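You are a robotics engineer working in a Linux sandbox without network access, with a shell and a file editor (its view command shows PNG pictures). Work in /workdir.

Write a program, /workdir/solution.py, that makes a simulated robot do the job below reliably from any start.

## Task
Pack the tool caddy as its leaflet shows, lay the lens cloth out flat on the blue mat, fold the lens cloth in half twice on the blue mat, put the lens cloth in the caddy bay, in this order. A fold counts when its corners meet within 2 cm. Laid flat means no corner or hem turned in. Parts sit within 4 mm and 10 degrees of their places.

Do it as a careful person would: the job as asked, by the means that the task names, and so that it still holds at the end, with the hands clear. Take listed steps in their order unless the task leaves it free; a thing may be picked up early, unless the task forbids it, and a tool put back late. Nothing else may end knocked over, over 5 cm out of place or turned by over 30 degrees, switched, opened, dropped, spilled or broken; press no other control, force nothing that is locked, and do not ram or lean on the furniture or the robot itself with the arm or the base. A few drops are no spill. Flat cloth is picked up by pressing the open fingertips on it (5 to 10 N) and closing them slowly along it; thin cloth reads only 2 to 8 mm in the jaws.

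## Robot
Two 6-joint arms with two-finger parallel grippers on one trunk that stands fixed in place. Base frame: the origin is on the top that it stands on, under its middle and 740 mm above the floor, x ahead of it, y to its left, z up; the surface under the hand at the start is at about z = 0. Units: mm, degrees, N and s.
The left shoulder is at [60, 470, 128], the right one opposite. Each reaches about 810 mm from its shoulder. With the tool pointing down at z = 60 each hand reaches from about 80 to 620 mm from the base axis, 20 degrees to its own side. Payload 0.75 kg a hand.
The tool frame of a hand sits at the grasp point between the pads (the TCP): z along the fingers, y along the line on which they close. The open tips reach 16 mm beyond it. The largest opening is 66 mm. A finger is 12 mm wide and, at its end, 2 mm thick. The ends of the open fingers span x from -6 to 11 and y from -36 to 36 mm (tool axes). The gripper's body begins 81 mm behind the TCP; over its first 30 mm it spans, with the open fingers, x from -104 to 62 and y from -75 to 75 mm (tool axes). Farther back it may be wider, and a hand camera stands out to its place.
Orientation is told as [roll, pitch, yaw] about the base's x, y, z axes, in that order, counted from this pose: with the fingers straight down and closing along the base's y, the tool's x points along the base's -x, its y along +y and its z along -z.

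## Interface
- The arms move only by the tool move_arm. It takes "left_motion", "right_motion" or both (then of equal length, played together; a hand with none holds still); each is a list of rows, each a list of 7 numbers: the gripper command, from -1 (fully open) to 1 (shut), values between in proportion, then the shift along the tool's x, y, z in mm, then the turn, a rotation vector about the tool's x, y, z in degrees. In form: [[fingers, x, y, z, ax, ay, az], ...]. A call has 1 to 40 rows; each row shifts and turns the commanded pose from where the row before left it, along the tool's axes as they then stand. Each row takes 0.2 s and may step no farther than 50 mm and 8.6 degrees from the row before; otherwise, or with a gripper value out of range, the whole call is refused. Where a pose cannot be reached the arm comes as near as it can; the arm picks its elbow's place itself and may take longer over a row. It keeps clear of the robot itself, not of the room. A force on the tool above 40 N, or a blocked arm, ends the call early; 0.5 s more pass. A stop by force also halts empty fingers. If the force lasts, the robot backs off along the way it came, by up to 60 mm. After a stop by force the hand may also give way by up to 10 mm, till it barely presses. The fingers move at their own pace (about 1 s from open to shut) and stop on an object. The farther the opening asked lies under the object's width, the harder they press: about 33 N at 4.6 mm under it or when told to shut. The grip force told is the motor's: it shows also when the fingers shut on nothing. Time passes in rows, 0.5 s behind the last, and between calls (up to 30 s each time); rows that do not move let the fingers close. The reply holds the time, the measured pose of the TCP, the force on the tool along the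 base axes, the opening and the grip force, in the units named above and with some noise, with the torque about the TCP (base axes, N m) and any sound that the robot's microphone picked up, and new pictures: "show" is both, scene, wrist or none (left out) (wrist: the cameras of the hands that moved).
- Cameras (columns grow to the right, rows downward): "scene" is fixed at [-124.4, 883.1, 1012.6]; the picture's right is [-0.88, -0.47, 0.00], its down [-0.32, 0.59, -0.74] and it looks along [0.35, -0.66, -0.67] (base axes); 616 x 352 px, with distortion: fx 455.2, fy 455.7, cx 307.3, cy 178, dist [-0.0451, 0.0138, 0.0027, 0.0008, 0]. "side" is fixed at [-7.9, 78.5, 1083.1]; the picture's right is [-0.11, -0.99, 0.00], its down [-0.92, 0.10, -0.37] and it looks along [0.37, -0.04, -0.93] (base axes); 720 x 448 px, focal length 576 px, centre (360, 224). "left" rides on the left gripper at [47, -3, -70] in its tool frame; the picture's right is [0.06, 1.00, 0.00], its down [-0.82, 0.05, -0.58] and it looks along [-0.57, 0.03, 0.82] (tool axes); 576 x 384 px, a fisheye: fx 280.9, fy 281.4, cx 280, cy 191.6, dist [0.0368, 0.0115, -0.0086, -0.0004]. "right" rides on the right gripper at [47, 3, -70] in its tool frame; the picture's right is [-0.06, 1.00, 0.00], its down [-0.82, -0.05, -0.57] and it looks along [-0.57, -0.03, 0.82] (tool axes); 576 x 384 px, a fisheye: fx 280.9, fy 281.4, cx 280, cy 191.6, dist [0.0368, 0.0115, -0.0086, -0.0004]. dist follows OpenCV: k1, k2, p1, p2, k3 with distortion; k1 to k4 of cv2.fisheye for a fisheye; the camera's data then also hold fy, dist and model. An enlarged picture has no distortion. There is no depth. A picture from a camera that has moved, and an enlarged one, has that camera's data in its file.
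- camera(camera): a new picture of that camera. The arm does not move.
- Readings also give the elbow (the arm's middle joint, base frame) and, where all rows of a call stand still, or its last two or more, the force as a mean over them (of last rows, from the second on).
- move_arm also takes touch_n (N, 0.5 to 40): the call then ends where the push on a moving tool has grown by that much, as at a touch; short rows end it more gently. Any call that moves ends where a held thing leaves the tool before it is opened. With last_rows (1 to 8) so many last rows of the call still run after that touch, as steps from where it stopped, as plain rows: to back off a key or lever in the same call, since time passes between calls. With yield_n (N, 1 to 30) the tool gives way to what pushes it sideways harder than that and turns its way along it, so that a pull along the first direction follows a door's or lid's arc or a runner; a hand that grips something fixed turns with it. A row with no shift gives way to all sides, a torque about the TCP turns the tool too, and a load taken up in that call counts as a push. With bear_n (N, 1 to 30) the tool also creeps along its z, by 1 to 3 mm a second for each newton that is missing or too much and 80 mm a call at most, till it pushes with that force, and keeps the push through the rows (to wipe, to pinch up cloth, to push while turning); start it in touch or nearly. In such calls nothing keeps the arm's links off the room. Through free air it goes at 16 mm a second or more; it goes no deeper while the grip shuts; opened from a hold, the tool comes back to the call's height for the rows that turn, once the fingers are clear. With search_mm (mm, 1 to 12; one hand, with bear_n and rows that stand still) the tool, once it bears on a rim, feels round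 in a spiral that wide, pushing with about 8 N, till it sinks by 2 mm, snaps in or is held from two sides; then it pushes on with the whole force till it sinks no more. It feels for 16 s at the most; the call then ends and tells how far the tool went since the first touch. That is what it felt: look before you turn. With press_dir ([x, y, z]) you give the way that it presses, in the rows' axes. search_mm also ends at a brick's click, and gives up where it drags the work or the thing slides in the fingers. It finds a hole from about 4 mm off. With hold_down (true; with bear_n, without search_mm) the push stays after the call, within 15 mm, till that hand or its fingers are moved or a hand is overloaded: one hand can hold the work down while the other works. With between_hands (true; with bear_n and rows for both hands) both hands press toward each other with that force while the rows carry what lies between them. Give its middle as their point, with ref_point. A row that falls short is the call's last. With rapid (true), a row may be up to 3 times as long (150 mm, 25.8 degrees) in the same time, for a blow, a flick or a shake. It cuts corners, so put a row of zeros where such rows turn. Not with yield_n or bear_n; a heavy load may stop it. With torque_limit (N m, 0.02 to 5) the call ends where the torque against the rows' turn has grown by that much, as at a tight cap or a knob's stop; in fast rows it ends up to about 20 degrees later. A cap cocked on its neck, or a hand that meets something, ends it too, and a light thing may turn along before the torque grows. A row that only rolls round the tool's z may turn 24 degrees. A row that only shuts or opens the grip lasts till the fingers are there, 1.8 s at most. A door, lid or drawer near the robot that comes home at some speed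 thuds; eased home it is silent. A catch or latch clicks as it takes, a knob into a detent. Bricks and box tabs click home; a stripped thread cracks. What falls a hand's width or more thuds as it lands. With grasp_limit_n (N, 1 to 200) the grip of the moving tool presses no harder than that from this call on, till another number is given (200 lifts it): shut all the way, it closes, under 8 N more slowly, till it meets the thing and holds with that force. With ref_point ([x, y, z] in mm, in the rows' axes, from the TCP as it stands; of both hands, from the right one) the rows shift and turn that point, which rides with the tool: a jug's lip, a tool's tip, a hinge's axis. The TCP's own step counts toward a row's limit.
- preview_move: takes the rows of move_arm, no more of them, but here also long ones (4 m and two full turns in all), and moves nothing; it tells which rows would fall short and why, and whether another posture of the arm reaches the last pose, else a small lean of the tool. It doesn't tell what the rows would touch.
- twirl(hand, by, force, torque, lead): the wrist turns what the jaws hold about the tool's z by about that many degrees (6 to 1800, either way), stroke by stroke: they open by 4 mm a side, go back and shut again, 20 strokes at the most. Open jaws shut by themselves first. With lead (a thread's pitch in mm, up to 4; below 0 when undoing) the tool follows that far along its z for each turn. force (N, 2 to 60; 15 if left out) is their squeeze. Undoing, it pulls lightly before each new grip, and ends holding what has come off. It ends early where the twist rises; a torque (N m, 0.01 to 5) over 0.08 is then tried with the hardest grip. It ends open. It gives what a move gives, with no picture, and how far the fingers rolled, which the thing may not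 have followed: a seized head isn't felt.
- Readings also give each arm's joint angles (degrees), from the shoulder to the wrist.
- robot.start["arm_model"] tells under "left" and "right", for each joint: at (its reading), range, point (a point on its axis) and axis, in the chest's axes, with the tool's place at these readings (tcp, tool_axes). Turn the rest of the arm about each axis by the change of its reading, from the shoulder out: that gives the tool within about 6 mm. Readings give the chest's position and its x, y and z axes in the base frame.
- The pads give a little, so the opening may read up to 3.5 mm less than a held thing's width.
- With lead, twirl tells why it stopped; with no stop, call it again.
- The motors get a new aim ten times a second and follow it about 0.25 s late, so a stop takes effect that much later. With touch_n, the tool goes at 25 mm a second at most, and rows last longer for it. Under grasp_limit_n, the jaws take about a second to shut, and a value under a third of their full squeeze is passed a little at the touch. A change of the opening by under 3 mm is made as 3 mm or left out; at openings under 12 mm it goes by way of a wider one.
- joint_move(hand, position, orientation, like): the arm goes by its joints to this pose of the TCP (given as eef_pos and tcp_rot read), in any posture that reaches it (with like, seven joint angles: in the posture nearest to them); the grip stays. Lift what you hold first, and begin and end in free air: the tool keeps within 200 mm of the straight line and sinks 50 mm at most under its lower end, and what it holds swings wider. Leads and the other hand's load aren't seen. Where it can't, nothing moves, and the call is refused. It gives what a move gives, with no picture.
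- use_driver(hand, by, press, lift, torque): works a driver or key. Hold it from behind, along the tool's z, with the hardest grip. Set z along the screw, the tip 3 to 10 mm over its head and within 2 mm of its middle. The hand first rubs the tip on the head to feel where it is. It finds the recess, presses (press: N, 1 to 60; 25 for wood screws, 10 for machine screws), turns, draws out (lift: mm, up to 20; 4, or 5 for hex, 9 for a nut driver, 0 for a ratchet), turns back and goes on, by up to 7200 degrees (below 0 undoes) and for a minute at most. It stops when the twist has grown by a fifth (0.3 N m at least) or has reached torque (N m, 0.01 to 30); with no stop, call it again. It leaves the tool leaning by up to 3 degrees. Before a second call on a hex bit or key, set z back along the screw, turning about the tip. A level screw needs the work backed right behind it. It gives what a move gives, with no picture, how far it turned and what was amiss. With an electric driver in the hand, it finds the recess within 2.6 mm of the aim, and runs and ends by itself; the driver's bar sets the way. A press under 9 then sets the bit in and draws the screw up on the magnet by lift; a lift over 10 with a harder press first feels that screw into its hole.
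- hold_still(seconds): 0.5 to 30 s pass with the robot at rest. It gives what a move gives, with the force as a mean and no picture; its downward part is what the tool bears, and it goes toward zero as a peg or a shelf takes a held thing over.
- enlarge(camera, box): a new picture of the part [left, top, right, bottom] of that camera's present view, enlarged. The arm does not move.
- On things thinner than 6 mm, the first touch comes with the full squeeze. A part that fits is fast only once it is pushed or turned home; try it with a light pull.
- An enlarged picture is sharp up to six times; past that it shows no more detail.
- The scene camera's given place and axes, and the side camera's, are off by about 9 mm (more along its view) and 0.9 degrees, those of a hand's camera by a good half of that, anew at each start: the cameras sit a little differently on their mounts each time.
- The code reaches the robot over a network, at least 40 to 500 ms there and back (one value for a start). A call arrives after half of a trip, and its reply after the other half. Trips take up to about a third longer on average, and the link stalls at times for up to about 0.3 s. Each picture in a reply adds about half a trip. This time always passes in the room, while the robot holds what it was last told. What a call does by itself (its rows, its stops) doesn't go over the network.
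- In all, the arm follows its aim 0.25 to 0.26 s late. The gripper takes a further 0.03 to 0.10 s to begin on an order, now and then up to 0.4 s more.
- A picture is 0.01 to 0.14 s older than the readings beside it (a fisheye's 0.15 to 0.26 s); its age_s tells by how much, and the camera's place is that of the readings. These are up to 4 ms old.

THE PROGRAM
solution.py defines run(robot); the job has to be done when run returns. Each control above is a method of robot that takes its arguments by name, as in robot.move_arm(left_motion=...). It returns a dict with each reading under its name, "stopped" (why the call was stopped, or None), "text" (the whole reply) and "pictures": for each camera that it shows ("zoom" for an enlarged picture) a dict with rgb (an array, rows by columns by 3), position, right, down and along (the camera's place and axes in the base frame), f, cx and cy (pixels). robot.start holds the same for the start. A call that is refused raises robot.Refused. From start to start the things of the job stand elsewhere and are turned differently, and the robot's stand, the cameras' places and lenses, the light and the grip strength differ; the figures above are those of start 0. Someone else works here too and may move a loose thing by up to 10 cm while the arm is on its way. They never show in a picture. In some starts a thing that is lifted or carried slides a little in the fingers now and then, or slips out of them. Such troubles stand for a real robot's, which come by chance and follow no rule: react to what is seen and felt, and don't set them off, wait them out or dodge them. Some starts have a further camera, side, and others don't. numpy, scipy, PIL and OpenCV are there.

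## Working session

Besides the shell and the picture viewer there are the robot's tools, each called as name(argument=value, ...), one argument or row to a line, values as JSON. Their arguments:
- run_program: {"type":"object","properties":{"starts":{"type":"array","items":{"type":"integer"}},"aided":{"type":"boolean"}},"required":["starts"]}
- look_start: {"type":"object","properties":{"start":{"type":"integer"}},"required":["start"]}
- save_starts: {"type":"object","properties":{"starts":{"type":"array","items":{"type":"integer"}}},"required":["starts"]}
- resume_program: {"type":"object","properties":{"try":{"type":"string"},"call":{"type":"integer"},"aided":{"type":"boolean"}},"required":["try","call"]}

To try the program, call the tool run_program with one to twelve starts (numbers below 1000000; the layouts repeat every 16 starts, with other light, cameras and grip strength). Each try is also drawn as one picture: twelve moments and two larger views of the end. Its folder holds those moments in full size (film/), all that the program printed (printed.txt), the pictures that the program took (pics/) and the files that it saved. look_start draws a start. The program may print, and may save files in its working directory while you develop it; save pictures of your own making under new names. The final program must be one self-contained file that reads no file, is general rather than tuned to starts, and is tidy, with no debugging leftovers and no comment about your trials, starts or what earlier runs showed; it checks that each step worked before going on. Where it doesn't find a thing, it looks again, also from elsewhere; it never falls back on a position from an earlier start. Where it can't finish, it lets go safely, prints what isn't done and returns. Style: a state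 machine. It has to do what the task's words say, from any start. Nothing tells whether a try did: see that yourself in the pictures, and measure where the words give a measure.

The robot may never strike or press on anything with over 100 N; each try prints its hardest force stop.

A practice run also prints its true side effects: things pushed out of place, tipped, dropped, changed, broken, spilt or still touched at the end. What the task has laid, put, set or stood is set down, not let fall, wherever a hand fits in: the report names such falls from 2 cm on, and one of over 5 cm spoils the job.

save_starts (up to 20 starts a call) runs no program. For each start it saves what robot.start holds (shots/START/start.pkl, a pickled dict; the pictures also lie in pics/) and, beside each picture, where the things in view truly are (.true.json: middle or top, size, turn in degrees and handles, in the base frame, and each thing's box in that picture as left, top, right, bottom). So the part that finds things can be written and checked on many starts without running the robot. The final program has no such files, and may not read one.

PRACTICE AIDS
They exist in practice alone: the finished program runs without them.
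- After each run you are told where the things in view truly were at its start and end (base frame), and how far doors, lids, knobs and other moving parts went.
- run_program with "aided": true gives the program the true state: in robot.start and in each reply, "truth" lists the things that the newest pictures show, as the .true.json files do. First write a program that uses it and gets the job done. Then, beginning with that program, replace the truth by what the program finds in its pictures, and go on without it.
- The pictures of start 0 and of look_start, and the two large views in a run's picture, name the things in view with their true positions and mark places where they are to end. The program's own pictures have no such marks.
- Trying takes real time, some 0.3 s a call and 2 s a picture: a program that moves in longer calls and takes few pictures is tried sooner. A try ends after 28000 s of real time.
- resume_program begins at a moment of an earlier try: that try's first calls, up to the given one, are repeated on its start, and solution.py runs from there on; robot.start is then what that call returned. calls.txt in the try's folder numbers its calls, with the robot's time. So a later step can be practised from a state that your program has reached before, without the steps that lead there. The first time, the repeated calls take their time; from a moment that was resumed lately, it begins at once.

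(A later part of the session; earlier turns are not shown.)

run_program(
  starts=[92,93,94,95,96,97,98,99,101,102,103,116],
  aided=true,
)

```text
start 92: the program ran to its end; ended at 973 s after 305 calls; force stops 0; side effects: none; picture: runs/048_start92/film.png
truly, at the start (base frame, mm): solder pump middle [542.0, -578.0, 11.0], turned 16.0 degrees; tip pack middle [547.0, -420.0, 17.0], turned 83.0 degrees; pocket multimeter middle [87.0, -278.0, 15.0], turned 59.0 degrees; meter battery middle [470.0, -421.0, 24.0], turned -86.0 degrees; meter battery middle [501.0, -354.0, 24.0], turned 104.0 degrees; flux bottle middle [258.0, -342.0, 39.0], turned -131.0 degrees; solder spool middle [408.0, -321.0, 15.0], turned 68.0 degrees; tip cleaner middle [233.0, -406.0, 14.0], turned -5.0 degrees; wire spool middle [524.0, -304.0, 17.0], turned 17.0 degrees; wire spool middle [327.0, -391.0, 17.0], turned -122.0 degrees; lens cloth middle [300.0, -511.0, 12.0], its own corners [[175.0, -471.0, 1.0], [192.0, -582.0, 1.0], [428.0, -531.0, 1.0], [410.0, -453.0, 1.0]], 42% lying open; blue mat top [370.0, 140.0, 2.0], turned -90.0 degrees; caddy bay top [482.0, -140.0, 7.0], turned -90.0 degrees; brown mailer right back ear middle [401.0, 502.0, 2.0], turned to 0.0 degrees (shut 90.0, open 0.0); brown mailer right wall top middle [320.0, 460.0, 2.0], turned to 0.0 degrees (shut 90.0, open 0.0); brown mailer right outer wall middle [320.0, 493.0, 2.0], turned to -0.0 degrees (shut 90.0, open 0.0)
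truly, at the end (base frame, mm): solder pump middle [239.0, -117.0, 23.0], turned -91.0 degrees; tip pack middle [239.0, -218.0, 29.0], turned 90.0 degrees; pocket multimeter middle [295.0, -88.0, 27.0], turned -90.0 degrees; meter battery middle [294.0, -180.0, 36.0], turned -88.0 degrees; meter battery middle [293.0, -150.0, 36.0], turned 90.0 degrees; flux bottle middle [295.0, -219.0, 51.0], turned -122.0 degrees; solder spool middle [362.0, -66.0, 27.0], turned 98.0 degrees; tip cleaner middle [362.0, -118.0, 26.0], turned 25.0 degrees; wire spool middle [361.0, -170.0, 29.0], turned 47.0 degrees; wire spool middle [363.0, -217.0, 29.0], turned -92.0 degrees; lens cloth middle [478.0, -144.0, 12.0], its own corners [[537.0, -90.0, 12.0], [526.0, -87.0, 22.0], [531.0, -79.0, 20.0], [533.0, -86.0, 12.0]], 26% lying open; blue mat top [370.0, 140.0, 2.0], turned -90.0 degrees; caddy bay top [482.0, -140.0, 7.0], turned -90.0 degrees; brown mailer right inner wall middle [320.0, 428.0, 2.0], turned to 0.0 degrees (shut 90.0, open 0.0); brown mailer right wall top middle [320.0, 460.0, 2.0], turned to 0.0 degrees (shut 90.0, open 0.0); brown mailer right outer wall middle [320.0, 493.0, 2.0], turned to -0.0 degrees (shut 90.0, open 0.0)
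truly, parts that move: brown mailer right back ear turns from 90 (shut) to 0 (open) degrees: 0 at the start, 0 to 0 on the way, 0 at the end; brown mailer right wall top turns from 90 (shut) to 0 (open) degrees: 0 at the start, 0 to 0 on the way, 0 at the end; brown mailer right outer wall turns from 90 (shut) to 0 (open) degrees: -0 at the start, -0 to -0 on the way, -0 at the end; brown mailer right inner wall turns from 90 (shut) to 0 (open) degrees: 0 at the start, 0 to 0 on the way, 0 at the end
{'survey': 2, 'multimeter': 2} 972

start 93: the program ran to its end; ended at 1036 s after 340 calls; force stops 0; side effects: none; picture: runs/048_start93/film.png
truly, at the start (base frame, mm): solder pump middle [306.0, -391.0, 11.0], turned -167.0 degrees; tip pack middle [590.0, -460.0, 17.0], turned 45.0 degrees; pocket multimeter middle [135.0, -301.0, 15.0], turned -106.0 degrees; meter battery middle [492.0, -474.0, 24.0], turned -98.0 degrees; meter battery middle [478.0, -556.0, 24.0], turned 100.0 degrees; flux bottle middle [468.0, -330.0, 39.0], turned -45.0 degrees; solder spool middle [303.0, -312.0, 15.0], turned -129.0 degrees; tip cleaner middle [470.0, -399.0, 14.0], turned -158.0 degrees; wire spool middle [542.0, -550.0, 17.0], turned 160.0 degrees; wire spool middle [397.0, -315.0, 17.0], turned 171.0 degrees; lens cloth middle [301.0, -526.0, 11.0], its own corners [[181.0, -470.0, 1.0], [186.0, -584.0, 1.0], [426.0, -559.0, 1.0], [417.0, -482.0, 1.0]], 42% lying open; blue mat top [370.0, 140.0, 2.0], turned -90.0 degrees; caddy bay top [482.0, -140.0, 7.0], turned -90.0 degrees; brown mailer right back ear middle [401.0, 502.0, 2.0], turned to 0.0 degrees (shut 90.0, open 0.0); brown mailer right wall top middle [320.0, 460.0, 2.0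], turned to 0.0 degrees (shut 90.0, open 0.0); brown mailer right outer wall middle [320.0, 493.0, 2.0], turned to -0.0 degrees (shut 90.0, open 0.0)
truly, at the end (base frame, mm): solder pump middle [239.0, -117.0, 23.0], turned -90.0 degrees; tip pack middle [238.0, -218.0, 29.0], turned 90.0 degrees; pocket multimeter middle [294.0, -88.0, 27.0], turned -90.0 degrees; meter battery middle [293.0, -182.0, 36.0], turned -90.0 degrees; meter battery middle [293.0, -151.0, 36.0], turned -90.0 degrees; flux bottle middle [294.0, -219.0, 51.0], turned -15.0 degrees; solder spool middle [361.0, -66.0, 27.0], turned -98.0 degrees; tip cleaner middle [361.0, -120.0, 26.0], turned -107.0 degrees; wire spool middle [361.0, -170.0, 29.0], turned -149.0 degrees; wire spool middle [361.0, -218.0, 29.0], turned -179.0 degrees; lens cloth middle [488.0, -136.0, 13.0], its own corners [[550.0, -113.0, 9.0], [538.0, -64.0, 18.0], [554.0, -58.0, 17.0], [540.0, -117.0, 9.0]], 30% lying open; blue mat top [370.0, 140.0, 2.0], turned -90.0 degrees; caddy bay top [482.0, -140.0, 7.0], turned -90.0 degrees; brown mailer right inner wall middle [320.0, 428.0, 2.0], turned to 0.0 degrees (shut 90.0, open 0.0); brown mailer right wall top middle [320.0, 460.0, 2.0], turned to 0.0 degrees (shut 90.0, open 0.0); relay box middle [270.0, 345.0, 11.0], turned -90.0 degrees
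truly, parts that move: brown mailer right back ear turns from 90 (shut) to 0 (open) degrees: 0 at the start, 0 to 0 on the way, 0 at the end; brown mailer right wall top turns from 90 (shut) to 0 (open) degrees: 0 at the start, 0 to 0 on the way, 0 at the end; brown mailer right outer wall turns from 90 (shut) to 0 (open) degrees: -0 at the start, -0 to -0 on the way, -0 at the end; brown mailer right inner wall turns from 90 (shut) to 0 (open) degrees: 0 at the start, 0 to 0 on the way, 0 at the end
{'fold twice': 3} 1036

start 94: the program ran to its end; ended at 303 s after 105 calls; force stops 0; side effects: none; picture: runs/048_start94/film.png
truly, at the start (base frame, mm): solder pump middle [496.0, -362.0, 11.0], turned -86.0 degrees; tip pack middle [363.0, -299.0, 17.0], turned 78.0 degrees; pocket multimeter middle [131.0, -189.0, 15.0], turned -59.0 degrees; meter battery middle [634.0, -433.0, 24.0], turned -83.0 degrees; meter battery middle [579.0, -488.0, 24.0], turned -126.0 degrees; flux bottle middle [416.0, -305.0, 39.0], turned 49.0 degrees; solder spool middle [164.0, -296.0, 15.0], turned -92.0 degrees; tip cleaner middle [393.0, -405.0, 14.0], turned -141.0 degrees; wire spool middle [554.0, -356.0, 17.0], turned -2.0 degrees; wire spool middle [642.0, -568.0, 17.0], turned 12.0 degrees; lens cloth middle [301.0, -527.0, 11.0], its own corners [[187.0, -462.0, 1.0], [182.0, -575.0, 1.0], [423.0, -572.0, 1.0], [420.0, -494.0, 1.0]], 42% lying open; blue mat top [370.0, 140.0, 2.0], turned -90.0 degrees; caddy bay top [482.0, -140.0, 7.0], turned -90.0 degrees; brown mailer right back ear middle [402.0, 501.0, 2.0], turned to 0.0 degrees (shut 90.0, open 0.0); brown mailer right wall top middle [320.0, 460.0, 2.0], turned to 0.0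 degrees (shut 90.0, open 0.0); brown mailer right outer wall middle [320.0, 492.0, 2.0], turned to -0.0 degrees (shut 90.0, open 0.0)
truly, at the end (base frame, mm): solder pump middle [496.0, -362.0, 11.0], turned -86.0 degrees; tip pack middle [363.0, -299.0, 17.0], turned 78.0 degrees; pocket multimeter middle [131.0, -189.0, 15.0], turned -59.0 degrees; meter battery middle [634.0, -433.0, 24.0], turned -83.0 degrees; meter battery middle [579.0, -488.0, 24.0], turned -126.0 degrees; flux bottle middle [295.0, -220.0, 51.0], turned 78.0 degrees; solder spool middle [361.0, -65.0, 27.0], turned -103.0 degrees; tip cleaner middle [363.0, -120.0, 26.0], turned -111.0 degrees; wire spool middle [361.0, -170.0, 29.0], turned 67.0 degrees; wire spool middle [361.0, -218.0, 29.0], turned 62.0 degrees; lens cloth middle [301.0, -527.0, 11.0], its own corners [[187.0, -462.0, 1.0], [182.0, -575.0, 1.0], [423.0, -572.0, 1.0], [420.0, -494.0, 1.0]], 42% lying open; blue mat top [370.0, 140.0, 2.0], turned -90.0 degrees; caddy bay top [482.0, -140.0, 7.0], turned -90.0 degrees; brown mailer right inner wall middle [320.0, 428.0, 2.0], turned to 0.0 degrees (shut 90.0, open 0.0); brown mailer right wall top middle [320.0, 460.0, 2.0], turned to 0.0 degrees (shut 90.0, open 0.0); brown mailer right outer wall middle [320.0, 492.0, 2.0], turned to -0.0 degrees (shut 90.0, open 0.0)
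truly, parts that move: brown mailer right back ear turns from 90 (shut) to 0 (open) degrees: 0 at the start, 0 to 0 on the way, 0 at the end; brown mailer right wall top turns from 90 (shut) to 0 (open) degrees: 0 at the start, 0 to 0 on the way, 0 at the end; brown mailer right outer wall turns from 90 (shut) to 0 (open) degrees: -0 at the start, -0 to -0 on the way, -0 at the end; brown mailer right inner wall turns from 90 (shut) to 0 (open) degrees: 0 at the start, 0 to 0 on the way, 0 at the end
FAILED the right battery could not be packed
FAILED the cloth's hem is out of reach
{'right battery': 9} 302

start 95: the program ran to its end; ended at 1197 s after 373 calls; force stops 0; side effects: none; picture: runs/048_start95/film.png
truly, at the start (base frame, mm): solder pump middle [483.0, -425.0, 11.0], turned 87.0 degrees; tip pack middle [420.0, -367.0, 17.0], turned -88.0 degrees; pocket multimeter middle [269.0, -393.0, 15.0], turned 170.0 degrees; meter battery middle [558.0, -426.0, 24.0], turned 104.0 degrees; meter battery middle [578.0, -537.0, 24.0], turned 144.0 degrees; flux bottle middle [309.0, -314.0, 39.0], turned 110.0 degrees; solder spool middle [180.0, -410.0, 15.0], turned -86.0 degrees; tip cleaner middle [43.0, -196.0, 14.0], turned -36.0 degrees; wire spool middle [431.0, -304.0, 17.0], turned -90.0 degrees; wire spool middle [355.0, -380.0, 17.0], turned -19.0 degrees; lens cloth middle [325.0, -490.0, 11.0], its own corners [[203.0, -441.0, 1.0], [212.0, -554.0, 1.0], [451.0, -521.0, 1.0], [439.0, -444.0, 1.0]], 42% lying open; blue mat top [370.0, 140.0, 2.0], turned -90.0 degrees; caddy bay top [482.0, -140.0, 7.0], turned -90.0 degrees; brown mailer right back ear middle [402.0, 501.0, 2.0], turned to 0.0 degrees (shut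 90.0, open 0.0); brown mailer right wall top middle [320.0, 460.0, 2.0], turned to 0.0 degrees (shut 90.0, open 0.0); brown mailer right outer wall middle [320.0, 492.0, 2.0], turned to -0.0 degrees (shut 90.0, open 0.0)
truly, at the end (base frame, mm): solder pump middle [239.0, -117.0, 23.0], turned -90.0 degrees; tip pack middle [240.0, -216.0, 29.0], turned -90.0 degrees; pocket multimeter middle [293.0, -89.0, 27.0], turned -90.0 degrees; meter battery middle [293.0, -182.0, 36.0], turned 90.0 degrees; meter battery middle [293.0, -151.0, 36.0], turned -90.0 degrees; flux bottle middle [293.0, -219.0, 51.0], turned 120.0 degrees; solder spool middle [361.0, -66.0, 27.0], turned -56.0 degrees; tip cleaner middle [361.0, -120.0, 26.0], turned -86.0 degrees; wire spool middle [362.0, -169.0, 29.0], turned -80.0 degrees; wire spool middle [361.0, -218.0, 29.0], turned 11.0 degrees; lens cloth middle [476.0, -136.0, 12.0], its own corners [[549.0, -78.0, 10.0], [521.0, -95.0, 8.0], [539.0, -100.0, 9.0], [535.0, -66.0, 16.0]], 29% lying open; blue mat top [370.0, 140.0, 2.0], turned -90.0 degrees; caddy bay top [482.0, -140.0, 7.0], turned -90.0 degrees; brown mailer right inner wall middle [320.0, 428.0, 2.0], turned to 0.0 degrees (shut 90.0, open 0.0); brown mailer right wall top middle [320.0, 460.0, 2.0], turned to 0.0 degrees (shut 90.0, open 0.0); brown mailer right outer wall middle [320.0, 492.0, 2.0], turned to -0.0 degrees (shut 90.0, open 0.0)
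truly, parts that move: brown mailer right back ear turns from 90 (shut) to 0 (open) degrees: 0 at the start, 0 to 0 on the way, 0 at the end; brown mailer right wall top turns from 90 (shut) to 0 (open) degrees: 0 at the start, 0 to 0 on the way, 0 at the end; brown mailer right outer wall turns from 90 (shut) to 0 (open) degrees: -0 at the start, -0 to -0 on the way, -0 at the end; brown mailer right inner wall turns from 90 (shut) to 0 (open) degrees: 0 at the start, 0 to 0 on the way, 0 at the end
{'turn over': 2} 1197

start 96: the program ran to its end; ended at 1221 s after 425 calls; force stops 0; side effects: none; picture: runs/048_start96/film.png
truly, at the start (base frame, mm): solder pump middle [511.0, -397.0, 11.0], turned 91.0 degrees; tip pack middle [489.0, -264.0, 17.0], turned 170.0 degrees; pocket multimeter middle [224.0, -276.0, 15.0], turned -86.0 degrees; meter battery middle [436.0, -285.0, 24.0], turned -5.0 degrees; meter battery middle [322.0, -268.0, 24.0], turned 44.0 degrees; flux bottle middle [621.0, -468.0, 39.0], turned 178.0 degrees; solder spool middle [91.0, -232.0, 15.0], turned -4.0 degrees; tip cleaner middle [152.0, -346.0, 14.0], turned 83.0 degrees; wire spool middle [394.0, -521.0, 17.0], turned -64.0 degrees; wire spool middle [547.0, -254.0, 17.0], turned -142.0 degrees; lens cloth middle [325.0, -440.0, 11.0], its own corners [[203.0, -391.0, 1.0], [212.0, -504.0, 1.0], [451.0, -471.0, 1.0], [439.0, -394.0, 1.0]], 42% lying open; blue mat top [370.0, 190.0, 2.0], turned -90.0 degrees; caddy bay top [482.0, -90.0, 7.0], turned -90.0 degrees; diode box middle [380.0, 395.0, 11.0], turned -86.0 degrees; brown mailer right inner wall middle [320.0, 478.0, 2.0], turned to 0.0 degrees (shut 90.0, open 0.0); brown mailer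 right back ear middle [402.0, 551.0, 2.0], turned to 0.0 degrees (shut 90.0, open 0.0)
truly, at the end (base frame, mm): solder pump middle [238.0, -67.0, 23.0], turned -90.0 degrees; tip pack middle [239.0, -166.0, 29.0], turned 90.0 degrees; pocket multimeter middle [294.0, -37.0, 27.0], turned -90.0 degrees; meter battery middle [294.0, -132.0, 36.0], turned 90.0 degrees; meter battery middle [294.0, -100.0, 36.0], turned 90.0 degrees; flux bottle middle [294.0, -169.0, 51.0], turned -132.0 degrees; solder spool middle [361.0, -16.0, 27.0], turned -35.0 degrees; tip cleaner middle [361.0, -70.0, 26.0], turned 73.0 degrees; wire spool middle [362.0, -120.0, 29.0], turned -14.0 degrees; wire spool middle [361.0, -168.0, 29.0], turned -133.0 degrees; lens cloth middle [472.0, -78.0, 12.0], its own corners [[516.0, 3.0, 11.0], [518.0, -15.0, 8.0], [523.0, -30.0, 26.0], [527.0, -16.0, 14.0]], 28% lying open; blue mat top [370.0, 190.0, 2.0], turned -90.0 degrees; caddy bay top [482.0, -90.0, 7.0], turned -90.0 degrees; relay box middle [270.0, 395.0, 11.0], turned -90.0 degrees; brown mailer right inner wall middle [320.0, 478.0, 2.0], turned to 0.0 degrees (shut 90.0, open 0.0); diode box middle [380.0, 395.0, 11.0], turned -86.0 degrees
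truly, parts that move: brown mailer right inner wall turns from 90 (shut) to 0 (open) degrees: 0 at the start, 0 to 0 on the way, 0 at the end; brown mailer right back ear turns from 90 (shut) to 0 (open) degrees: 0 at the start, 0 to 0 on the way, 0 at the end
{'turn over': 3, 'draw left': 4} 1221

start 97: the program ran to its end; ended at 1028 s after 318 calls; force stops 0; side effects: none; picture: runs/048_start97/film.png
truly, at the start (base frame, mm): solder pump middle [423.0, -408.0, 11.0], turned -97.0 degrees; tip pack middle [538.0, -457.0, 17.0], turned 162.0 degrees; pocket multimeter middle [241.0, -380.0, 15.0], turned -46.0 degrees; meter battery middle [639.0, -443.0, 24.0], turned -21.0 degrees; meter battery middle [576.0, -504.0, 24.0], turned -34.0 degrees; flux bottle middle [545.0, -392.0, 39.0], turned -72.0 degrees; solder spool middle [342.0, -369.0, 15.0], turned 3.0 degrees; tip cleaner middle [347.0, -437.0, 14.0], turned 28.0 degrees; wire spool middle [484.0, -616.0, 17.0], turned 62.0 degrees; wire spool middle [668.0, -600.0, 17.0], turned -53.0 degrees; lens cloth middle [302.0, -583.0, 9.0], its own corners [[179.0, -535.0, 1.0], [191.0, -646.0, 1.0], [429.0, -610.0, 1.0], [415.0, -529.0, 1.0]], 42% lying open; blue mat top [370.0, 90.0, 2.0], turned -90.0 degrees; caddy bay top [482.0, -190.0, 7.0], turned -90.0 degrees; tool caddy middle [392.0, -190.0, 14.0], turned -90.0 degrees; relay box middle [270.0, 295.0, 11.0], turned -90.0 degrees; diode box middle [380.0, 295.0, 11.0], turned -86.0 degrees
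truly, at the end (base frame, mm): solder pump middle [240.0, -166.0, 23.0], turned -90.0 degrees; tip pack middle [239.0, -266.0, 29.0], turned -90.0 degrees; pocket multimeter middle [293.0, -138.0, 27.0], turned -90.0 degrees; meter battery middle [294.0, -200.0, 36.0], turned -90.0 degrees; meter battery middle [293.0, -231.0, 36.0], turned 90.0 degrees; flux bottle middle [293.0, -269.0, 51.0], turned -22.0 degrees; solder spool middle [361.0, -116.0, 27.0], turned 34.0 degrees; tip cleaner middle [362.0, -168.0, 26.0], turned 58.0 degrees; wire spool middle [362.0, -219.0, 29.0], turned 133.0 degrees; wire spool middle [363.0, -268.0, 29.0], turned -2.0 degrees; lens cloth middle [485.0, -191.0, 12.0], its own corners [[553.0, -132.0, 21.0], [541.0, -157.0, 8.0], [535.0, -144.0, 8.0], [540.0, -114.0, 9.0]], 28% lying open; blue mat top [370.0, 90.0, 2.0], turned -90.0 degrees; caddy bay top [482.0, -190.0, 7.0], turned -90.0 degrees; brown mailer right outer wall middle [320.0, 442.0, 2.0], turned to -0.0 degrees (shut 90.0, open 0.0); brown mailer right wall top middle [320.0, 410.0, 2.0], turned to 0.0 degrees (shut 90.0, open 0.0); brown mailer right inner wall middle [320.0, 378.0, 2.0], turned to 0.0 degrees (shut 90.0, open 0.0)
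truly, parts that move: brown mailer right outer wall turns from 90 (shut) to 0 (open) degrees: -0 at the start, -0 to -0 on the way, -0 at the end; brown mailer right wall top turns from 90 (shut) to 0 (open) degrees: 0 at the start, 0 to 0 on the way, 0 at the end; brown mailer right inner wall turns from 90 (shut) to 0 (open) degrees: 0 at the start, 0 to 0 on the way, 0 at the end
{'smooth': 2} 1027

start 98: the program ran to its end; ended at 1042 s after 362 calls; force stops 0; side effects: none; picture: runs/048_start98/film.png
truly, at the start (base frame, mm): solder pump middle [673.0, -513.0, 11.0], turned -151.0 degrees; tip pack middle [537.0, -615.0, 17.0], turned -52.0 degrees; pocket multimeter middle [336.0, -388.0, 15.0], turned -175.0 degrees; meter battery middle [278.0, -460.0, 24.0], turned -153.0 degrees; meter battery middle [532.0, -348.0, 24.0], turned -49.0 degrees; flux bottle middle [455.0, -381.0, 39.0], turned 19.0 degrees; solder spool middle [510.0, -482.0, 15.0], turned 141.0 degrees; tip cleaner middle [68.0, -244.0, 14.0], turned 169.0 degrees; wire spool middle [421.0, -461.0, 17.0], turned 30.0 degrees; wire spool middle [499.0, -559.0, 17.0], turned -15.0 degrees; lens cloth middle [309.0, -583.0, 11.0], its own corners [[191.0, -524.0, 1.0], [191.0, -637.0, 1.0], [432.0, -622.0, 1.0], [426.0, -541.0, 1.0]], 42% lying open; blue mat top [370.0, 90.0, 2.0], turned -90.0 degrees; caddy bay top [482.0, -190.0, 7.0], turned -90.0 degrees; brown mailer right back ear middle [401.0, 452.0, 2.0], turned to 0.0 degrees (shut 90.0, open 0.0); brown mailer right outer wall middle [320.0, 443.0, 2.0], turned to -0.0 degrees (shut 90.0, open 0.0); brown mailer right lid wing middle [485.0, 462.0, 2.0], turned to 0.0 degrees (shut 90.0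, open 0.0)
truly, at the end (base frame, mm): solder pump middle [239.0, -167.0, 23.0], turned -90.0 degrees; tip pack middle [239.0, -267.0, 29.0], turned -90.0 degrees; pocket multimeter middle [294.0, -137.0, 27.0], turned -90.0 degrees; meter battery middle [294.0, -231.0, 36.0], turned -90.0 degrees; meter battery middle [294.0, -200.0, 36.0], turned -90.0 degrees; flux bottle middle [293.0, -270.0, 51.0], turned 49.0 degrees; solder spool middle [361.0, -116.0, 27.0], turned -169.0 degrees; tip cleaner middle [362.0, -170.0, 26.0], turned 119.0 degrees; wire spool middle [362.0, -220.0, 29.0], turned 80.0 degrees; wire spool middle [362.0, -268.0, 29.0], turned 35.0 degrees; lens cloth middle [468.0, -183.0, 13.0], its own corners [[516.0, -117.0, 8.0], [519.0, -129.0, 24.0], [512.0, -109.0, 20.0], [511.0, -120.0, 12.0]], 27% lying open; blue mat top [370.0, 90.0, 2.0], turned -90.0 degrees; caddy bay top [482.0, -190.0, 7.0], turned -90.0 degrees; brown mailer right outer wall middle [320.0, 443.0, 2.0], turned to -0.0 degrees (shut 90.0, open 0.0); brown mailer right wall top middle [320.0, 410.0, 2.0], turned to 0.0 degrees (shut 90.0, open 0.0); brown mailer right front ear middle [238.0, 451.0, 2.0], turned to -0.0 degrees (shut 90.0, open 0.0)
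truly, parts that move: brown mailer right back ear turns from 90 (shut) to 0 (open) degrees: 0 at the start, 0 to 0 on the way, 0 at the end; brown mailer right outer wall turns from 90 (shut) to 0 (open) degrees: -0 at the start, -0 to -0 on the way, -0 at the end; brown mailer right lid wing turns from 90 (shut) to 0 (open) degrees: 0 at the start, 0 to 0 on the way, 0 at the end; brown mailer right wall top turns from 90 (shut) to 0 (open) degrees: 0 at the start, 0 to 0 on the way, 0 at the end; brown mailer right inner wall turns from 90 (shut) to 0 (open) degrees: 0 at the start, 0 to 0 on the way, 0 at the end; brown mailer right front ear turns from 90 (shut) to 0 (open) degrees: -0 at the start, -0 to -0 on the way, -0 at the end
{'multimeter*': 2, 'turn over': 2} 1041

start 99: the program ran to its end; ended at 983 s after 318 calls; force stops 0; side effects: none; picture: runs/048_start99/film.png
truly, at the start (base frame, mm): solder pump middle [458.0, -351.0, 11.0], turned -91.0 degrees; tip pack middle [428.0, -565.0, 17.0], turned 172.0 degrees; pocket multimeter middle [121.0, -300.0, 15.0], turned -65.0 degrees; meter battery middle [501.0, -455.0, 24.0], turned 43.0 degrees; meter battery middle [531.0, -319.0, 24.0], turned -20.0 degrees; flux bottle middle [398.0, -382.0, 39.0], turned 126.0 degrees; solder spool middle [323.0, -344.0, 15.0], turned 113.0 degrees; tip cleaner middle [507.0, -389.0, 14.0], turned 89.0 degrees; wire spool middle [353.0, -282.0, 17.0], turned -88.0 degrees; wire spool middle [652.0, -392.0, 17.0], turned 71.0 degrees; lens cloth middle [330.0, -523.0, 12.0], its own corners [[204.0, -484.0, 1.0], [224.0, -597.0, 1.0], [458.0, -540.0, 1.0], [439.0, -465.0, 1.0]], 42% lying open; blue mat top [370.0, 140.0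, 2.0], turned -90.0 degrees; caddy bay top [482.0, -140.0, 7.0], turned -90.0 degrees; brown mailer right back ear middle [401.0, 502.0, 2.0], turned to 0.0 degrees (shut 90.0, open 0.0); brown mailer right wall top middle [320.0, 460.0, 2.0], turned to 0.0 degrees (shut 90.0, open 0.0); brown mailer right outer wall middle [320.0, 493.0, 2.0], turned to -0.0 degrees (shut 90.0, open 0.0)
truly, at the end (base frame, mm): solder pump middle [240.0, -118.0, 23.0], turned -90.0 degrees; tip pack middle [240.0, -216.0, 29.0], turned -90.0 degrees; pocket multimeter middle [294.0, -88.0, 27.0], turned -90.0 degrees; meter battery middle [294.0, -181.0, 36.0], turned 90.0 degrees; meter battery middle [293.0, -150.0, 36.0], turned 90.0 degrees; flux bottle middle [295.0, -219.0, 51.0], turned 156.0 degrees; solder spool middle [361.0, -66.0, 27.0], turned 144.0 degrees; tip cleaner middle [362.0, -119.0, 26.0], turned 119.0 degrees; wire spool middle [361.0, -170.0, 29.0], turned -57.0 degrees; wire spool middle [362.0, -218.0, 29.0], turned 102.0 degrees; lens cloth middle [476.0, -130.0, 12.0], its own corners [[529.0, -73.0, 8.0], [535.0, -77.0, 15.0], [534.0, -61.0, 17.0], [529.0, -72.0, 9.0]], 27% lying open; blue mat top [370.0, 140.0, 2.0], turned -90.0 degrees; caddy bay top [482.0, -140.0, 7.0], turned -90.0 degrees; brown mailer right inner wall middle [320.0, 428.0, 2.0], turned to 0.0 degrees (shut 90.0, open 0.0); brown mailer right wall top middle [320.0, 460.0, 2.0], turned to 0.0 degrees (shut 90.0, open 0.0); brown mailer right outer wall middle [320.0, 493.0, 2.0], turned to -0.0 degrees (shut 90.0, open 0.0)
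truly, parts that move: brown mailer right back ear turns from 90 (shut) to 0 (open) degrees: 0 at the start, 0 to 0 on the way, 0 at the end; brown mailer right wall top turns from 90 (shut) to 0 (open) degrees: 0 at the start, 0 to 0 on the way, 0 at the end; brown mailer right outer wall turns from 90 (shut) to 0 (open) degrees: -0 at the start, -0 to -0 on the way, -0 at the end; brown mailer right inner wall turns from 90 (shut) to 0 (open) degrees: 0 at the start, 0 to 0 on the way, 0 at the end
{'tip cleaner': 2, 'solder pump*': 2} 983

start 101: the program ran to its end; ended at 1021 s after 377 calls; force stops 0; side effects: none; picture: runs/048_start101/film.png
truly, at the start (base frame, mm): solder pump middle [439.0, -313.0, 11.0], turned -93.0 degrees; tip pack middle [446.0, -495.0, 17.0], turned -10.0 degrees; pocket multimeter middle [310.0, -254.0, 15.0], turned -165.0 degrees; meter battery middle [184.0, -344.0, 24.0], turned -108.0 degrees; meter battery middle [538.0, -531.0, 24.0], turned 104.0 degrees; flux bottle middle [673.0, -387.0, 39.0], turned -160.0 degrees; solder spool middle [126.0, -315.0, 15.0], turned 118.0 degrees; tip cleaner middle [507.0, -291.0, 14.0], turned -162.0 degrees; wire spool middle [527.0, -421.0, 17.0], turned -87.0 degrees; wire spool middle [576.0, -388.0, 17.0], turned 83.0 degrees; lens cloth middle [298.0, -471.0, 12.0], its own corners [[179.0, -413.0, 1.0], [181.0, -527.0, 1.0], [422.0, -507.0, 1.0], [414.0, -428.0, 1.0]], 42% lying open; blue mat top [370.0, 190.0, 2.0], turned -90.0 degrees; caddy bay top [482.0, -90.0, 7.0], turned -90.0 degrees; diode box middle [380.0, 395.0, 11.0], turned -86.0 degrees; brown mailer right inner wall middle [320.0, 478.0, 2.0], turned to 0.0 degrees (shut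 90.0, open 0.0); brown mailer right back ear middle [402.0, 551.0, 2.0], turned to 0.0 degrees (shut 90.0, open 0.0)
truly, at the end (base frame, mm): solder pump middle [240.0, -68.0, 23.0], turned -90.0 degrees; tip pack middle [238.0, -168.0, 29.0], turned 90.0 degrees; pocket multimeter middle [293.0, -39.0, 27.0], turned -90.0 degrees; meter battery middle [294.0, -130.0, 36.0], turned -90.0 degrees; meter battery middle [293.0, -101.0, 36.0], turned -90.0 degrees; flux bottle middle [294.0, -170.0, 51.0], turned -110.0 degrees; solder spool middle [362.0, -15.0, 27.0], turned 109.0 degrees; tip cleaner middle [363.0, -68.0, 26.0], turned -131.0 degrees; wire spool middle [362.0, -120.0, 29.0], turned -57.0 degrees; wire spool middle [363.0, -166.0, 29.0], turned 113.0 degrees; lens cloth middle [465.0, -85.0, 12.0], its own corners [[507.0, -24.0, 11.0], [516.0, -33.0, 25.0], [521.0, -16.0, 11.0], [505.0, -14.0, 16.0]], 28% lying open; blue mat top [370.0, 190.0, 2.0], turned -90.0 degrees; caddy bay top [482.0, -90.0, 7.0], turned -90.0 degrees; relay box middle [270.0, 395.0, 11.0], turned -90.0 degrees; brown mailer right inner wall middle [320.0, 478.0, 2.0], turned to 0.0 degrees (shut 90.0, open 0.0); diode box middle [380.0, 395.0, 11.0], turned -86.0 degrees
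truly, parts that move: brown mailer right inner wall turns from 90 (shut) to 0 (open) degrees: 0 at the start, 0 to 0 on the way, 0 at the end; brown mailer right back ear turns from 90 (shut) to 0 (open) degrees: 0 at the start, 0 to 0 on the way, 0 at the end
{'multimeter*': 3, 'solder pump*': 2} 1021

start 102: the program ran to its end; ended at 993 s after 333 calls; force stops 0; side effects: none; picture: runs/048_start102/film.png
truly, at the start (base frame, mm): solder pump middle [428.0, -392.0, 11.0], turned 4.0 degrees; tip pack middle [570.0, -544.0, 17.0], turned -81.0 degrees; pocket multimeter middle [75.0, -260.0, 15.0], turned -152.0 degrees; meter battery middle [547.0, -495.0, 24.0], turned -94.0 degrees; meter battery middle [462.0, -331.0, 24.0], turned 77.0 degrees; flux bottle middle [492.0, -504.0, 39.0], turned -119.0 degrees; solder spool middle [250.0, -359.0, 15.0], turned 111.0 degrees; tip cleaner middle [645.0, -440.0, 14.0], turned 8.0 degrees; wire spool middle [361.0, -333.0, 17.0], turned -117.0 degrees; wire spool middle [706.0, -495.0, 17.0], turned 53.0 degrees; lens cloth middle [325.0, -540.0, 11.0], its own corners [[203.0, -491.0, 1.0], [212.0, -603.0, 1.0], [452.0, -571.0, 1.0], [439.0, -493.0, 1.0]], 42% lying open; blue mat top [370.0, 90.0, 2.0], turned -90.0 degrees; caddy bay top [482.0, -190.0, 7.0], turned -90.0 degrees; brown mailer right back ear middle [401.0, 452.0, 2.0], turned to 0.0 degrees (shut 90.0, open 0.0); brown mailer right outer wall middle [320.0, 443.0, 2.0], turned to -0.0 degrees (shut 90.0, open 0.0); brown mailer back wall middle [403.0, 560.0, 2.0], turned to -0.0 degrees (shut 90.0, open 0.0)
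truly, at the end (base frame, mm): solder pump middle [239.0, -168.0, 23.0], turned -90.0 degrees; tip pack middle [239.0, -266.0, 29.0], turned -90.0 degrees; pocket multimeter middle [294.0, -138.0, 27.0], turned -90.0 degrees; meter battery middle [293.0, -199.0, 36.0], turned -90.0 degrees; meter battery middle [295.0, -231.0, 36.0], turned 89.0 degrees; flux bottle middle [295.0, -268.0, 51.0], turned -69.0 degrees; solder spool middle [362.0, -116.0, 27.0], turned 141.0 degrees; tip cleaner middle [361.0, -169.0, 26.0], turned 58.0 degrees; wire spool middle [363.0, -219.0, 29.0], turned -107.0 degrees; wire spool middle [363.0, -267.0, 29.0], turned 84.0 degrees; lens cloth middle [480.0, -185.0, 12.0], its own corners [[540.0, -132.0, 10.0], [536.0, -135.0, 15.0], [536.0, -117.0, 8.0], [534.0, -128.0, 11.0]], 28% lying open; blue mat top [370.0, 90.0, 2.0], turned -90.0 degrees; caddy bay top [482.0, -190.0, 7.0], turned -90.0 degrees; brown mailer right outer wall middle [320.0, 443.0, 2.0], turned to -0.0 degrees (shut 90.0, open 0.0); brown mailer right wall top middle [320.0, 410.0, 2.0], turned to 0.0 degrees (shut 90.0, open 0.0); brown mailer right inner wall middle [320.0, 378.0, 2.0], turned to 0.0 degrees (shut 90.0, open 0.0)
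truly, parts that move: brown mailer right back ear turns from 90 (shut) to 0 (open) degrees: 0 at the start, 0 to 0 on the way, 0 at the end; brown mailer right outer wall turns from 90 (shut) to 0 (open) degrees: -0 at the start, -0 to -0 on the way, -0 at the end; brown mailer back wall turns from 90 (shut) to 0 (open) degrees: -0 at the start, -0 to -0 on the way, -0 at the end; brown mailer right wall top turns from 90 (shut) to 0 (open) degrees: 0 at the start, 0 to 0 on the way, 0 at the end; brown mailer right inner wall turns from 90 (shut) to 0 (open) degrees: 0 at the start, 0 to 0 on the way, 0 at the end
{'black spool': 2, 'turn over': 2} 993

start 103: the program ran to its end; ended at 1079 s after 359 calls; force stops 1, the hardest at 40 N; side effects: none; picture: runs/048_start103/film.png
truly, at the start (base frame, mm): solder pump middle [439.0, -334.0, 11.0], turned 82.0 degrees; tip pack middle [306.0, -396.0, 17.0], turned 36.0 degrees; pocket multimeter middle [261.0, -314.0, 15.0], turned -94.0 degrees; meter battery middle [509.0, -326.0, 24.0], turned 45.0 degrees; meter battery middle [357.0, -298.0, 24.0], turned 82.0 degrees; flux bottle middle [641.0, -431.0, 39.0], turned 127.0 degrees; solder spool middle [94.0, -228.0, 15.0], turned 65.0 degrees; tip cleaner middle [370.0, -390.0, 14.0], turned 106.0 degrees; wire spool middle [550.0, -503.0, 17.0], turned -24.0 degrees; wire spool middle [115.0, -356.0, 17.0], turned 94.0 degrees; lens cloth middle [378.0, -514.0, 11.0], its own corners [[261.0, -452.0, 1.0], [260.0, -566.0, 1.0], [501.0, -552.0, 1.0], [495.0, -473.0, 1.0]], 42% lying open; blue mat top [370.0, 140.0, 2.0], turned -90.0 degrees; caddy bay top [482.0, -140.0, 7.0], turned -90.0 degrees; brown mailer right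 back ear middle [402.0, 501.0, 2.0], turned to 0.0 degrees (shut 90.0, open 0.0); brown mailer right wall top middle [320.0, 460.0, 2.0], turned to 0.0 degrees (shut 90.0, open 0.0); brown mailer right outer wall middle [320.0, 492.0, 2.0], turned to -0.0 degrees (shut 90.0, open 0.0)
truly, at the end (base frame, mm): solder pump middle [239.0, -117.0, 23.0], turned -91.0 degrees; tip pack middle [238.0, -217.0, 29.0], turned 89.0 degrees; pocket multimeter middle [294.0, -88.0, 27.0], turned -90.0 degrees; meter battery middle [295.0, -149.0, 36.0], turned 90.0 degrees; meter battery middle [294.0, -180.0, 36.0], turned 90.0 degrees; flux bottle middle [293.0, -219.0, 51.0], turned 178.0 degrees; solder spool middle [361.0, -66.0, 27.0], turned 35.0 degrees; tip cleaner middle [361.0, -119.0, 26.0], turned 136.0 degrees; wire spool middle [361.0, -170.0, 29.0], turned 26.0 degrees; wire spool middle [362.0, -218.0, 29.0], turned 44.0 degrees; lens cloth middle [477.0, -144.0, 12.0], its own corners [[535.0, -90.0, 10.0], [527.0, -83.0, 24.0], [533.0, -81.0, 17.0], [528.0, -88.0, 11.0]], 27% lying open; blue mat top [370.0, 140.0, 2.0], turned -90.0 degrees; caddy bay top [482.0, -140.0, 7.0], turned -90.0 degrees; brown mailer right inner wall middle [320.0, 428.0, 2.0], turned to 0.0 degrees (shut 90.0, open 0.0); brown mailer right wall top middle [320.0, 460.0, 2.0], turned to 0.0 degrees (shut 90.0, open 0.0); brown mailer right outer wall middle [320.0, 492.0, 2.0], turned to -0.0 degrees (shut 90.0, open 0.0)
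truly, parts that move: brown mailer right back ear turns from 90 (shut) to 0 (open) degrees: 0 at the start, 0 to 0 on the way, 0 at the end; brown mailer right wall top turns from 90 (shut) to 0 (open) degrees: 0 at the start, 0 to 0 on the way, 0 at the end; brown mailer right outer wall turns from 90 (shut) to 0 (open) degrees: -0 at the start, -0 to -0 on the way, -0 at the end; brown mailer right inner wall turns from 90 (shut) to 0 (open) degrees: 0 at the start, 0 to 0 on the way, 0 at the end
{'black spool': 3, 'fold twice': 2} 1078

start 116: the program ran to its end; ended at 955 s after 333 calls; force stops 0; side effects: none; picture: runs/048_start116/film.png
truly, at the start (base frame, mm): solder pump middle [493.0, -337.0, 11.0], turned -108.0 degrees; tip pack middle [680.0, -432.0, 17.0], turned -110.0 degrees; pocket multimeter middle [138.0, -254.0, 15.0], turned 172.0 degrees; meter battery middle [424.0, -335.0, 24.0], turned 77.0 degrees; meter battery middle [663.0, -506.0, 24.0], turned 47.0 degrees; flux bottle middle [621.0, -559.0, 39.0], turned -159.0 degrees; solder spool middle [341.0, -307.0, 15.0], turned -98.0 degrees; tip cleaner middle [235.0, -310.0, 14.0], turned 118.0 degrees; wire spool middle [517.0, -540.0, 17.0], turned -167.0 degrees; wire spool middle [473.0, -475.0, 17.0], turned -99.0 degrees; lens cloth middle [300.0, -533.0, 11.0], its own corners [[177.0, -484.0, 1.0], [188.0, -598.0, 1.0], [426.0, -560.0, 1.0], [413.0, -481.0, 1.0]], 42% lying open; blue mat top [370.0, 140.0, 2.0], turned -90.0 degrees; caddy bay top [482.0, -140.0, 7.0], turned -90.0 degrees; tool caddy middle [392.0, -140.0, 14.0], turned -90.0 degrees; relay box middle [270.0, 345.0, 11.0], turned -90.0 degrees; diode box middle [380.0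, 345.0, 11.0], turned -86.0 degrees
truly, at the end (base frame, mm): solder pump middle [239.0, -118.0, 23.0], turned -90.0 degrees; tip pack middle [239.0, -217.0, 29.0], turned -90.0 degrees; pocket multimeter middle [294.0, -88.0, 27.0], turned -90.0 degrees; meter battery middle [294.0, -182.0, 36.0], turned 90.0 degrees; meter battery middle [294.0, -150.0, 36.0], turned 90.0 degrees; flux bottle middle [295.0, -219.0, 51.0], turned -108.0 degrees; solder spool middle [362.0, -65.0, 27.0], turned -68.0 degrees; tip cleaner middle [361.0, -120.0, 26.0], turned 129.0 degrees; wire spool middle [362.0, -169.0, 29.0], turned -118.0 degrees; wire spool middle [361.0, -217.0, 29.0], turned -50.0 degrees; lens cloth middle [471.0, -127.0, 16.0], its own corners [[513.0, -56.0, 9.0], [514.0, -76.0, 22.0], [491.0, -43.0, 10.0], [502.0, -57.0, 10.0]], 25% lying open; blue mat top [370.0, 140.0, 2.0], turned -90.0 degrees; caddy bay top [482.0, -140.0, 7.0], turned -90.0 degrees; brown mailer right inner wall middle [320.0, 428.0, 2.0], turned to 0.0 degrees (shut 90.0, open 0.0); brown mailer right wall top middle [320.0, 460.0, 2.0], turned to 0.0 degrees (shut 90.0, open 0.0); brown mailer right outer wall middle [320.0, 492.0, 2.0], turned to -0.0 degrees (shut 90.0, open 0.0)
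truly, parts that move: brown mailer right inner wall turns from 90 (shut) to 0 (open) degrees: 0 at the start, 0 to 0 on the way, 0 at the end; brown mailer right wall top turns from 90 (shut) to 0 (open) degrees: 0 at the start, 0 to 0 on the way, 0 at the end; brown mailer right outer wall turns from 90 (shut) to 0 (open) degrees: -0 at the start, -0 to -0 on the way, -0 at the end
{} 954
```

```bash
cd /workdir && cp -r src src_048 && python3 res.py 048 2>&1 | tail -40; python3 tmp/f2b.py 048 2>&1 | tail -40
```

```text
01 0.98 n13,57 | F1 0,4,8 3,4,10 | F2 z3 11,5,10 2,19,6 -10,13,20 (22/24) | end z11 10,-2,16 8,14,11 -9,9,25 (21/23)
02 0.97 n12,13 | F1 4,2,0 3,3,3 | F2 z3 1,0,4 10,4,3 -7,2,9 (17/18) | end z10 4,-6,11 15,-4,8 -3,-4,15 (18/19)
03 0.98 F1 -5,-2,4 -2,4,10 | X | F1 3,-4,3 -9,19,17 | F2 z6 2,-4,6 4,0,10 8,-16,18 (17/21) | end z10 2,-7,11 9,-2,17 7,-8,24 (10/17)
16 0.98 F1 1,-9,10 -1,4,9 | F2 z5 1,-7,5 18,-9,4 -5,-1,22 (24/30) | end z9 -1,-11,10 13,-23,10 -20,1,22 (40/42)
92 0.99 F1 1,-3,9 2,4,7 | F2 z6 3,0,7 8,1,15 -1,-8,17 (12/13) | end z12 4,-4,12 11,-6,20 3,-11,22 (12/15)
93 0.97 F1 -1,-5,1 -1,4,9 | X | F1 4,-9,0 -1,18,17 | X | F1 8,-10,0 -2,19,22 | F2 z6 -4,-9,4 -18,-2,10 -2,-25,26 (28/32) | end z9 -4,-10,9 55,4,17 49,-12,18 (60/61)
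94 None [100] FAILED the right battery could not be packed | [105] FAILED the cloth's hem is out of reach
95 0.99 F1 4,11,15 3,-3,3 | F2 z3 -7,19,6 21,15,3 13,22,14 (28/28) | end z8 -5,18,9 29,14,16 17,28,10 (34/34)
96 0.95 n2,157 | n-57,125 | n-53,104 | n-2,36 | F1 -8,10,2 -7,10,8 | F2 z3 16,6,3 -7,14,9 -10,2,21 (26/31) | end z8 18,-2,11 -1,9,14 -15,5,26 (33/36)
97 0.97 F1 -9,0,11 -10,-4,3 | F2 z2 7,-1,3 32,3,1 12,17,14 (32/32) | end z8 13,-6,8 43,-1,9 25,12,21 (43/43)
98 0.98 n18,28 | F1 14,1,12 8,2,4 | F2 z3 -7,1,6 3,6,13 -13,5,20 (16/21) | end z8 -3,-5,12 8,-4,20 -12,3,24 (21/21)
99 0.99 F1 4,4,-1 6,1,8 | F2 z3 -1,3,3 8,11,9 -11,5,11 (19/20) | end z8 1,0,9 12,5,17 -4,6,15 (16/16)
01 [337]  -1, -4) before 21,21,3 24,25,13 F -1,2,13 after -4,22,17 -11,21,39 o 2.7 OK stow ['1.6']
02 [296]  -1, -28) before 26,26,10 29,29,13 F -7,6,8 after -7,20,36 -9,23,46 o 2.0 OK stow ['2.0']
03 [305]  -1, -16) before 26,22,3 24,26,13 F -8,6,9 after -3,15,18 -12,12,41 o 8.4 MISS stow 
03 [321]  -1, -8) before 30,3,3 21,22,20 F -7,6,11 after -11,7,16 -10,24,40 o 2.7 OK stow ['2.7']
16 [295]  -1, -28) before 24,21,3 23,25,12 F -7,5,8 after -6,16,12 -8,16,29 o 3.7 OK stow ['1.5']
92 [268]  -1, -16) before 23,23,4 25,27,11 F -7,6,7 after -4,16,20 -5,18,27 o 3.2 OK stow ['2.7']
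93 [270]  -1, -28) before 27,22,4 26,26,13 F -7,5,6 after 2,15,20 -11,15,37 o 7.9 MISS stow 
93 [286]  -1, -16) before 28,1,3 27,19,20 F -7,6,6 after -9,7,15 -11,19,38 o 8.6 MISS stow 
95 [334]  -1, -16) before 21,25,9 24,22,12 F -6,5,7 after -1,24,35 -7,18,41 o 2.4 OK stow ['4.1']
96 [387]  -1, -20) before 27,22,3 20,32,11 F -8,5,8 after -9,24,16 -22,27,27 o 2.2 OK stow ['1.6']
97 [281]  -1, -20) before 27,31,5 17,27,8 F -6,6,6 after -15,29,20 -11,15,38 o 2.4 OK stow ['2.2']
98 [325]  -1, -20) before 18,24,3 26,26,7 F -8,7,8 after -7,23,20 -6,21,28 o 3.1 OK stow ['1.6']
99 [280]  -1, -8) before 19,23,3 25,24,11 F -8,6,6 after -9,24,28 -2,23,27 o 1.7 OK stow ['1.7']
```

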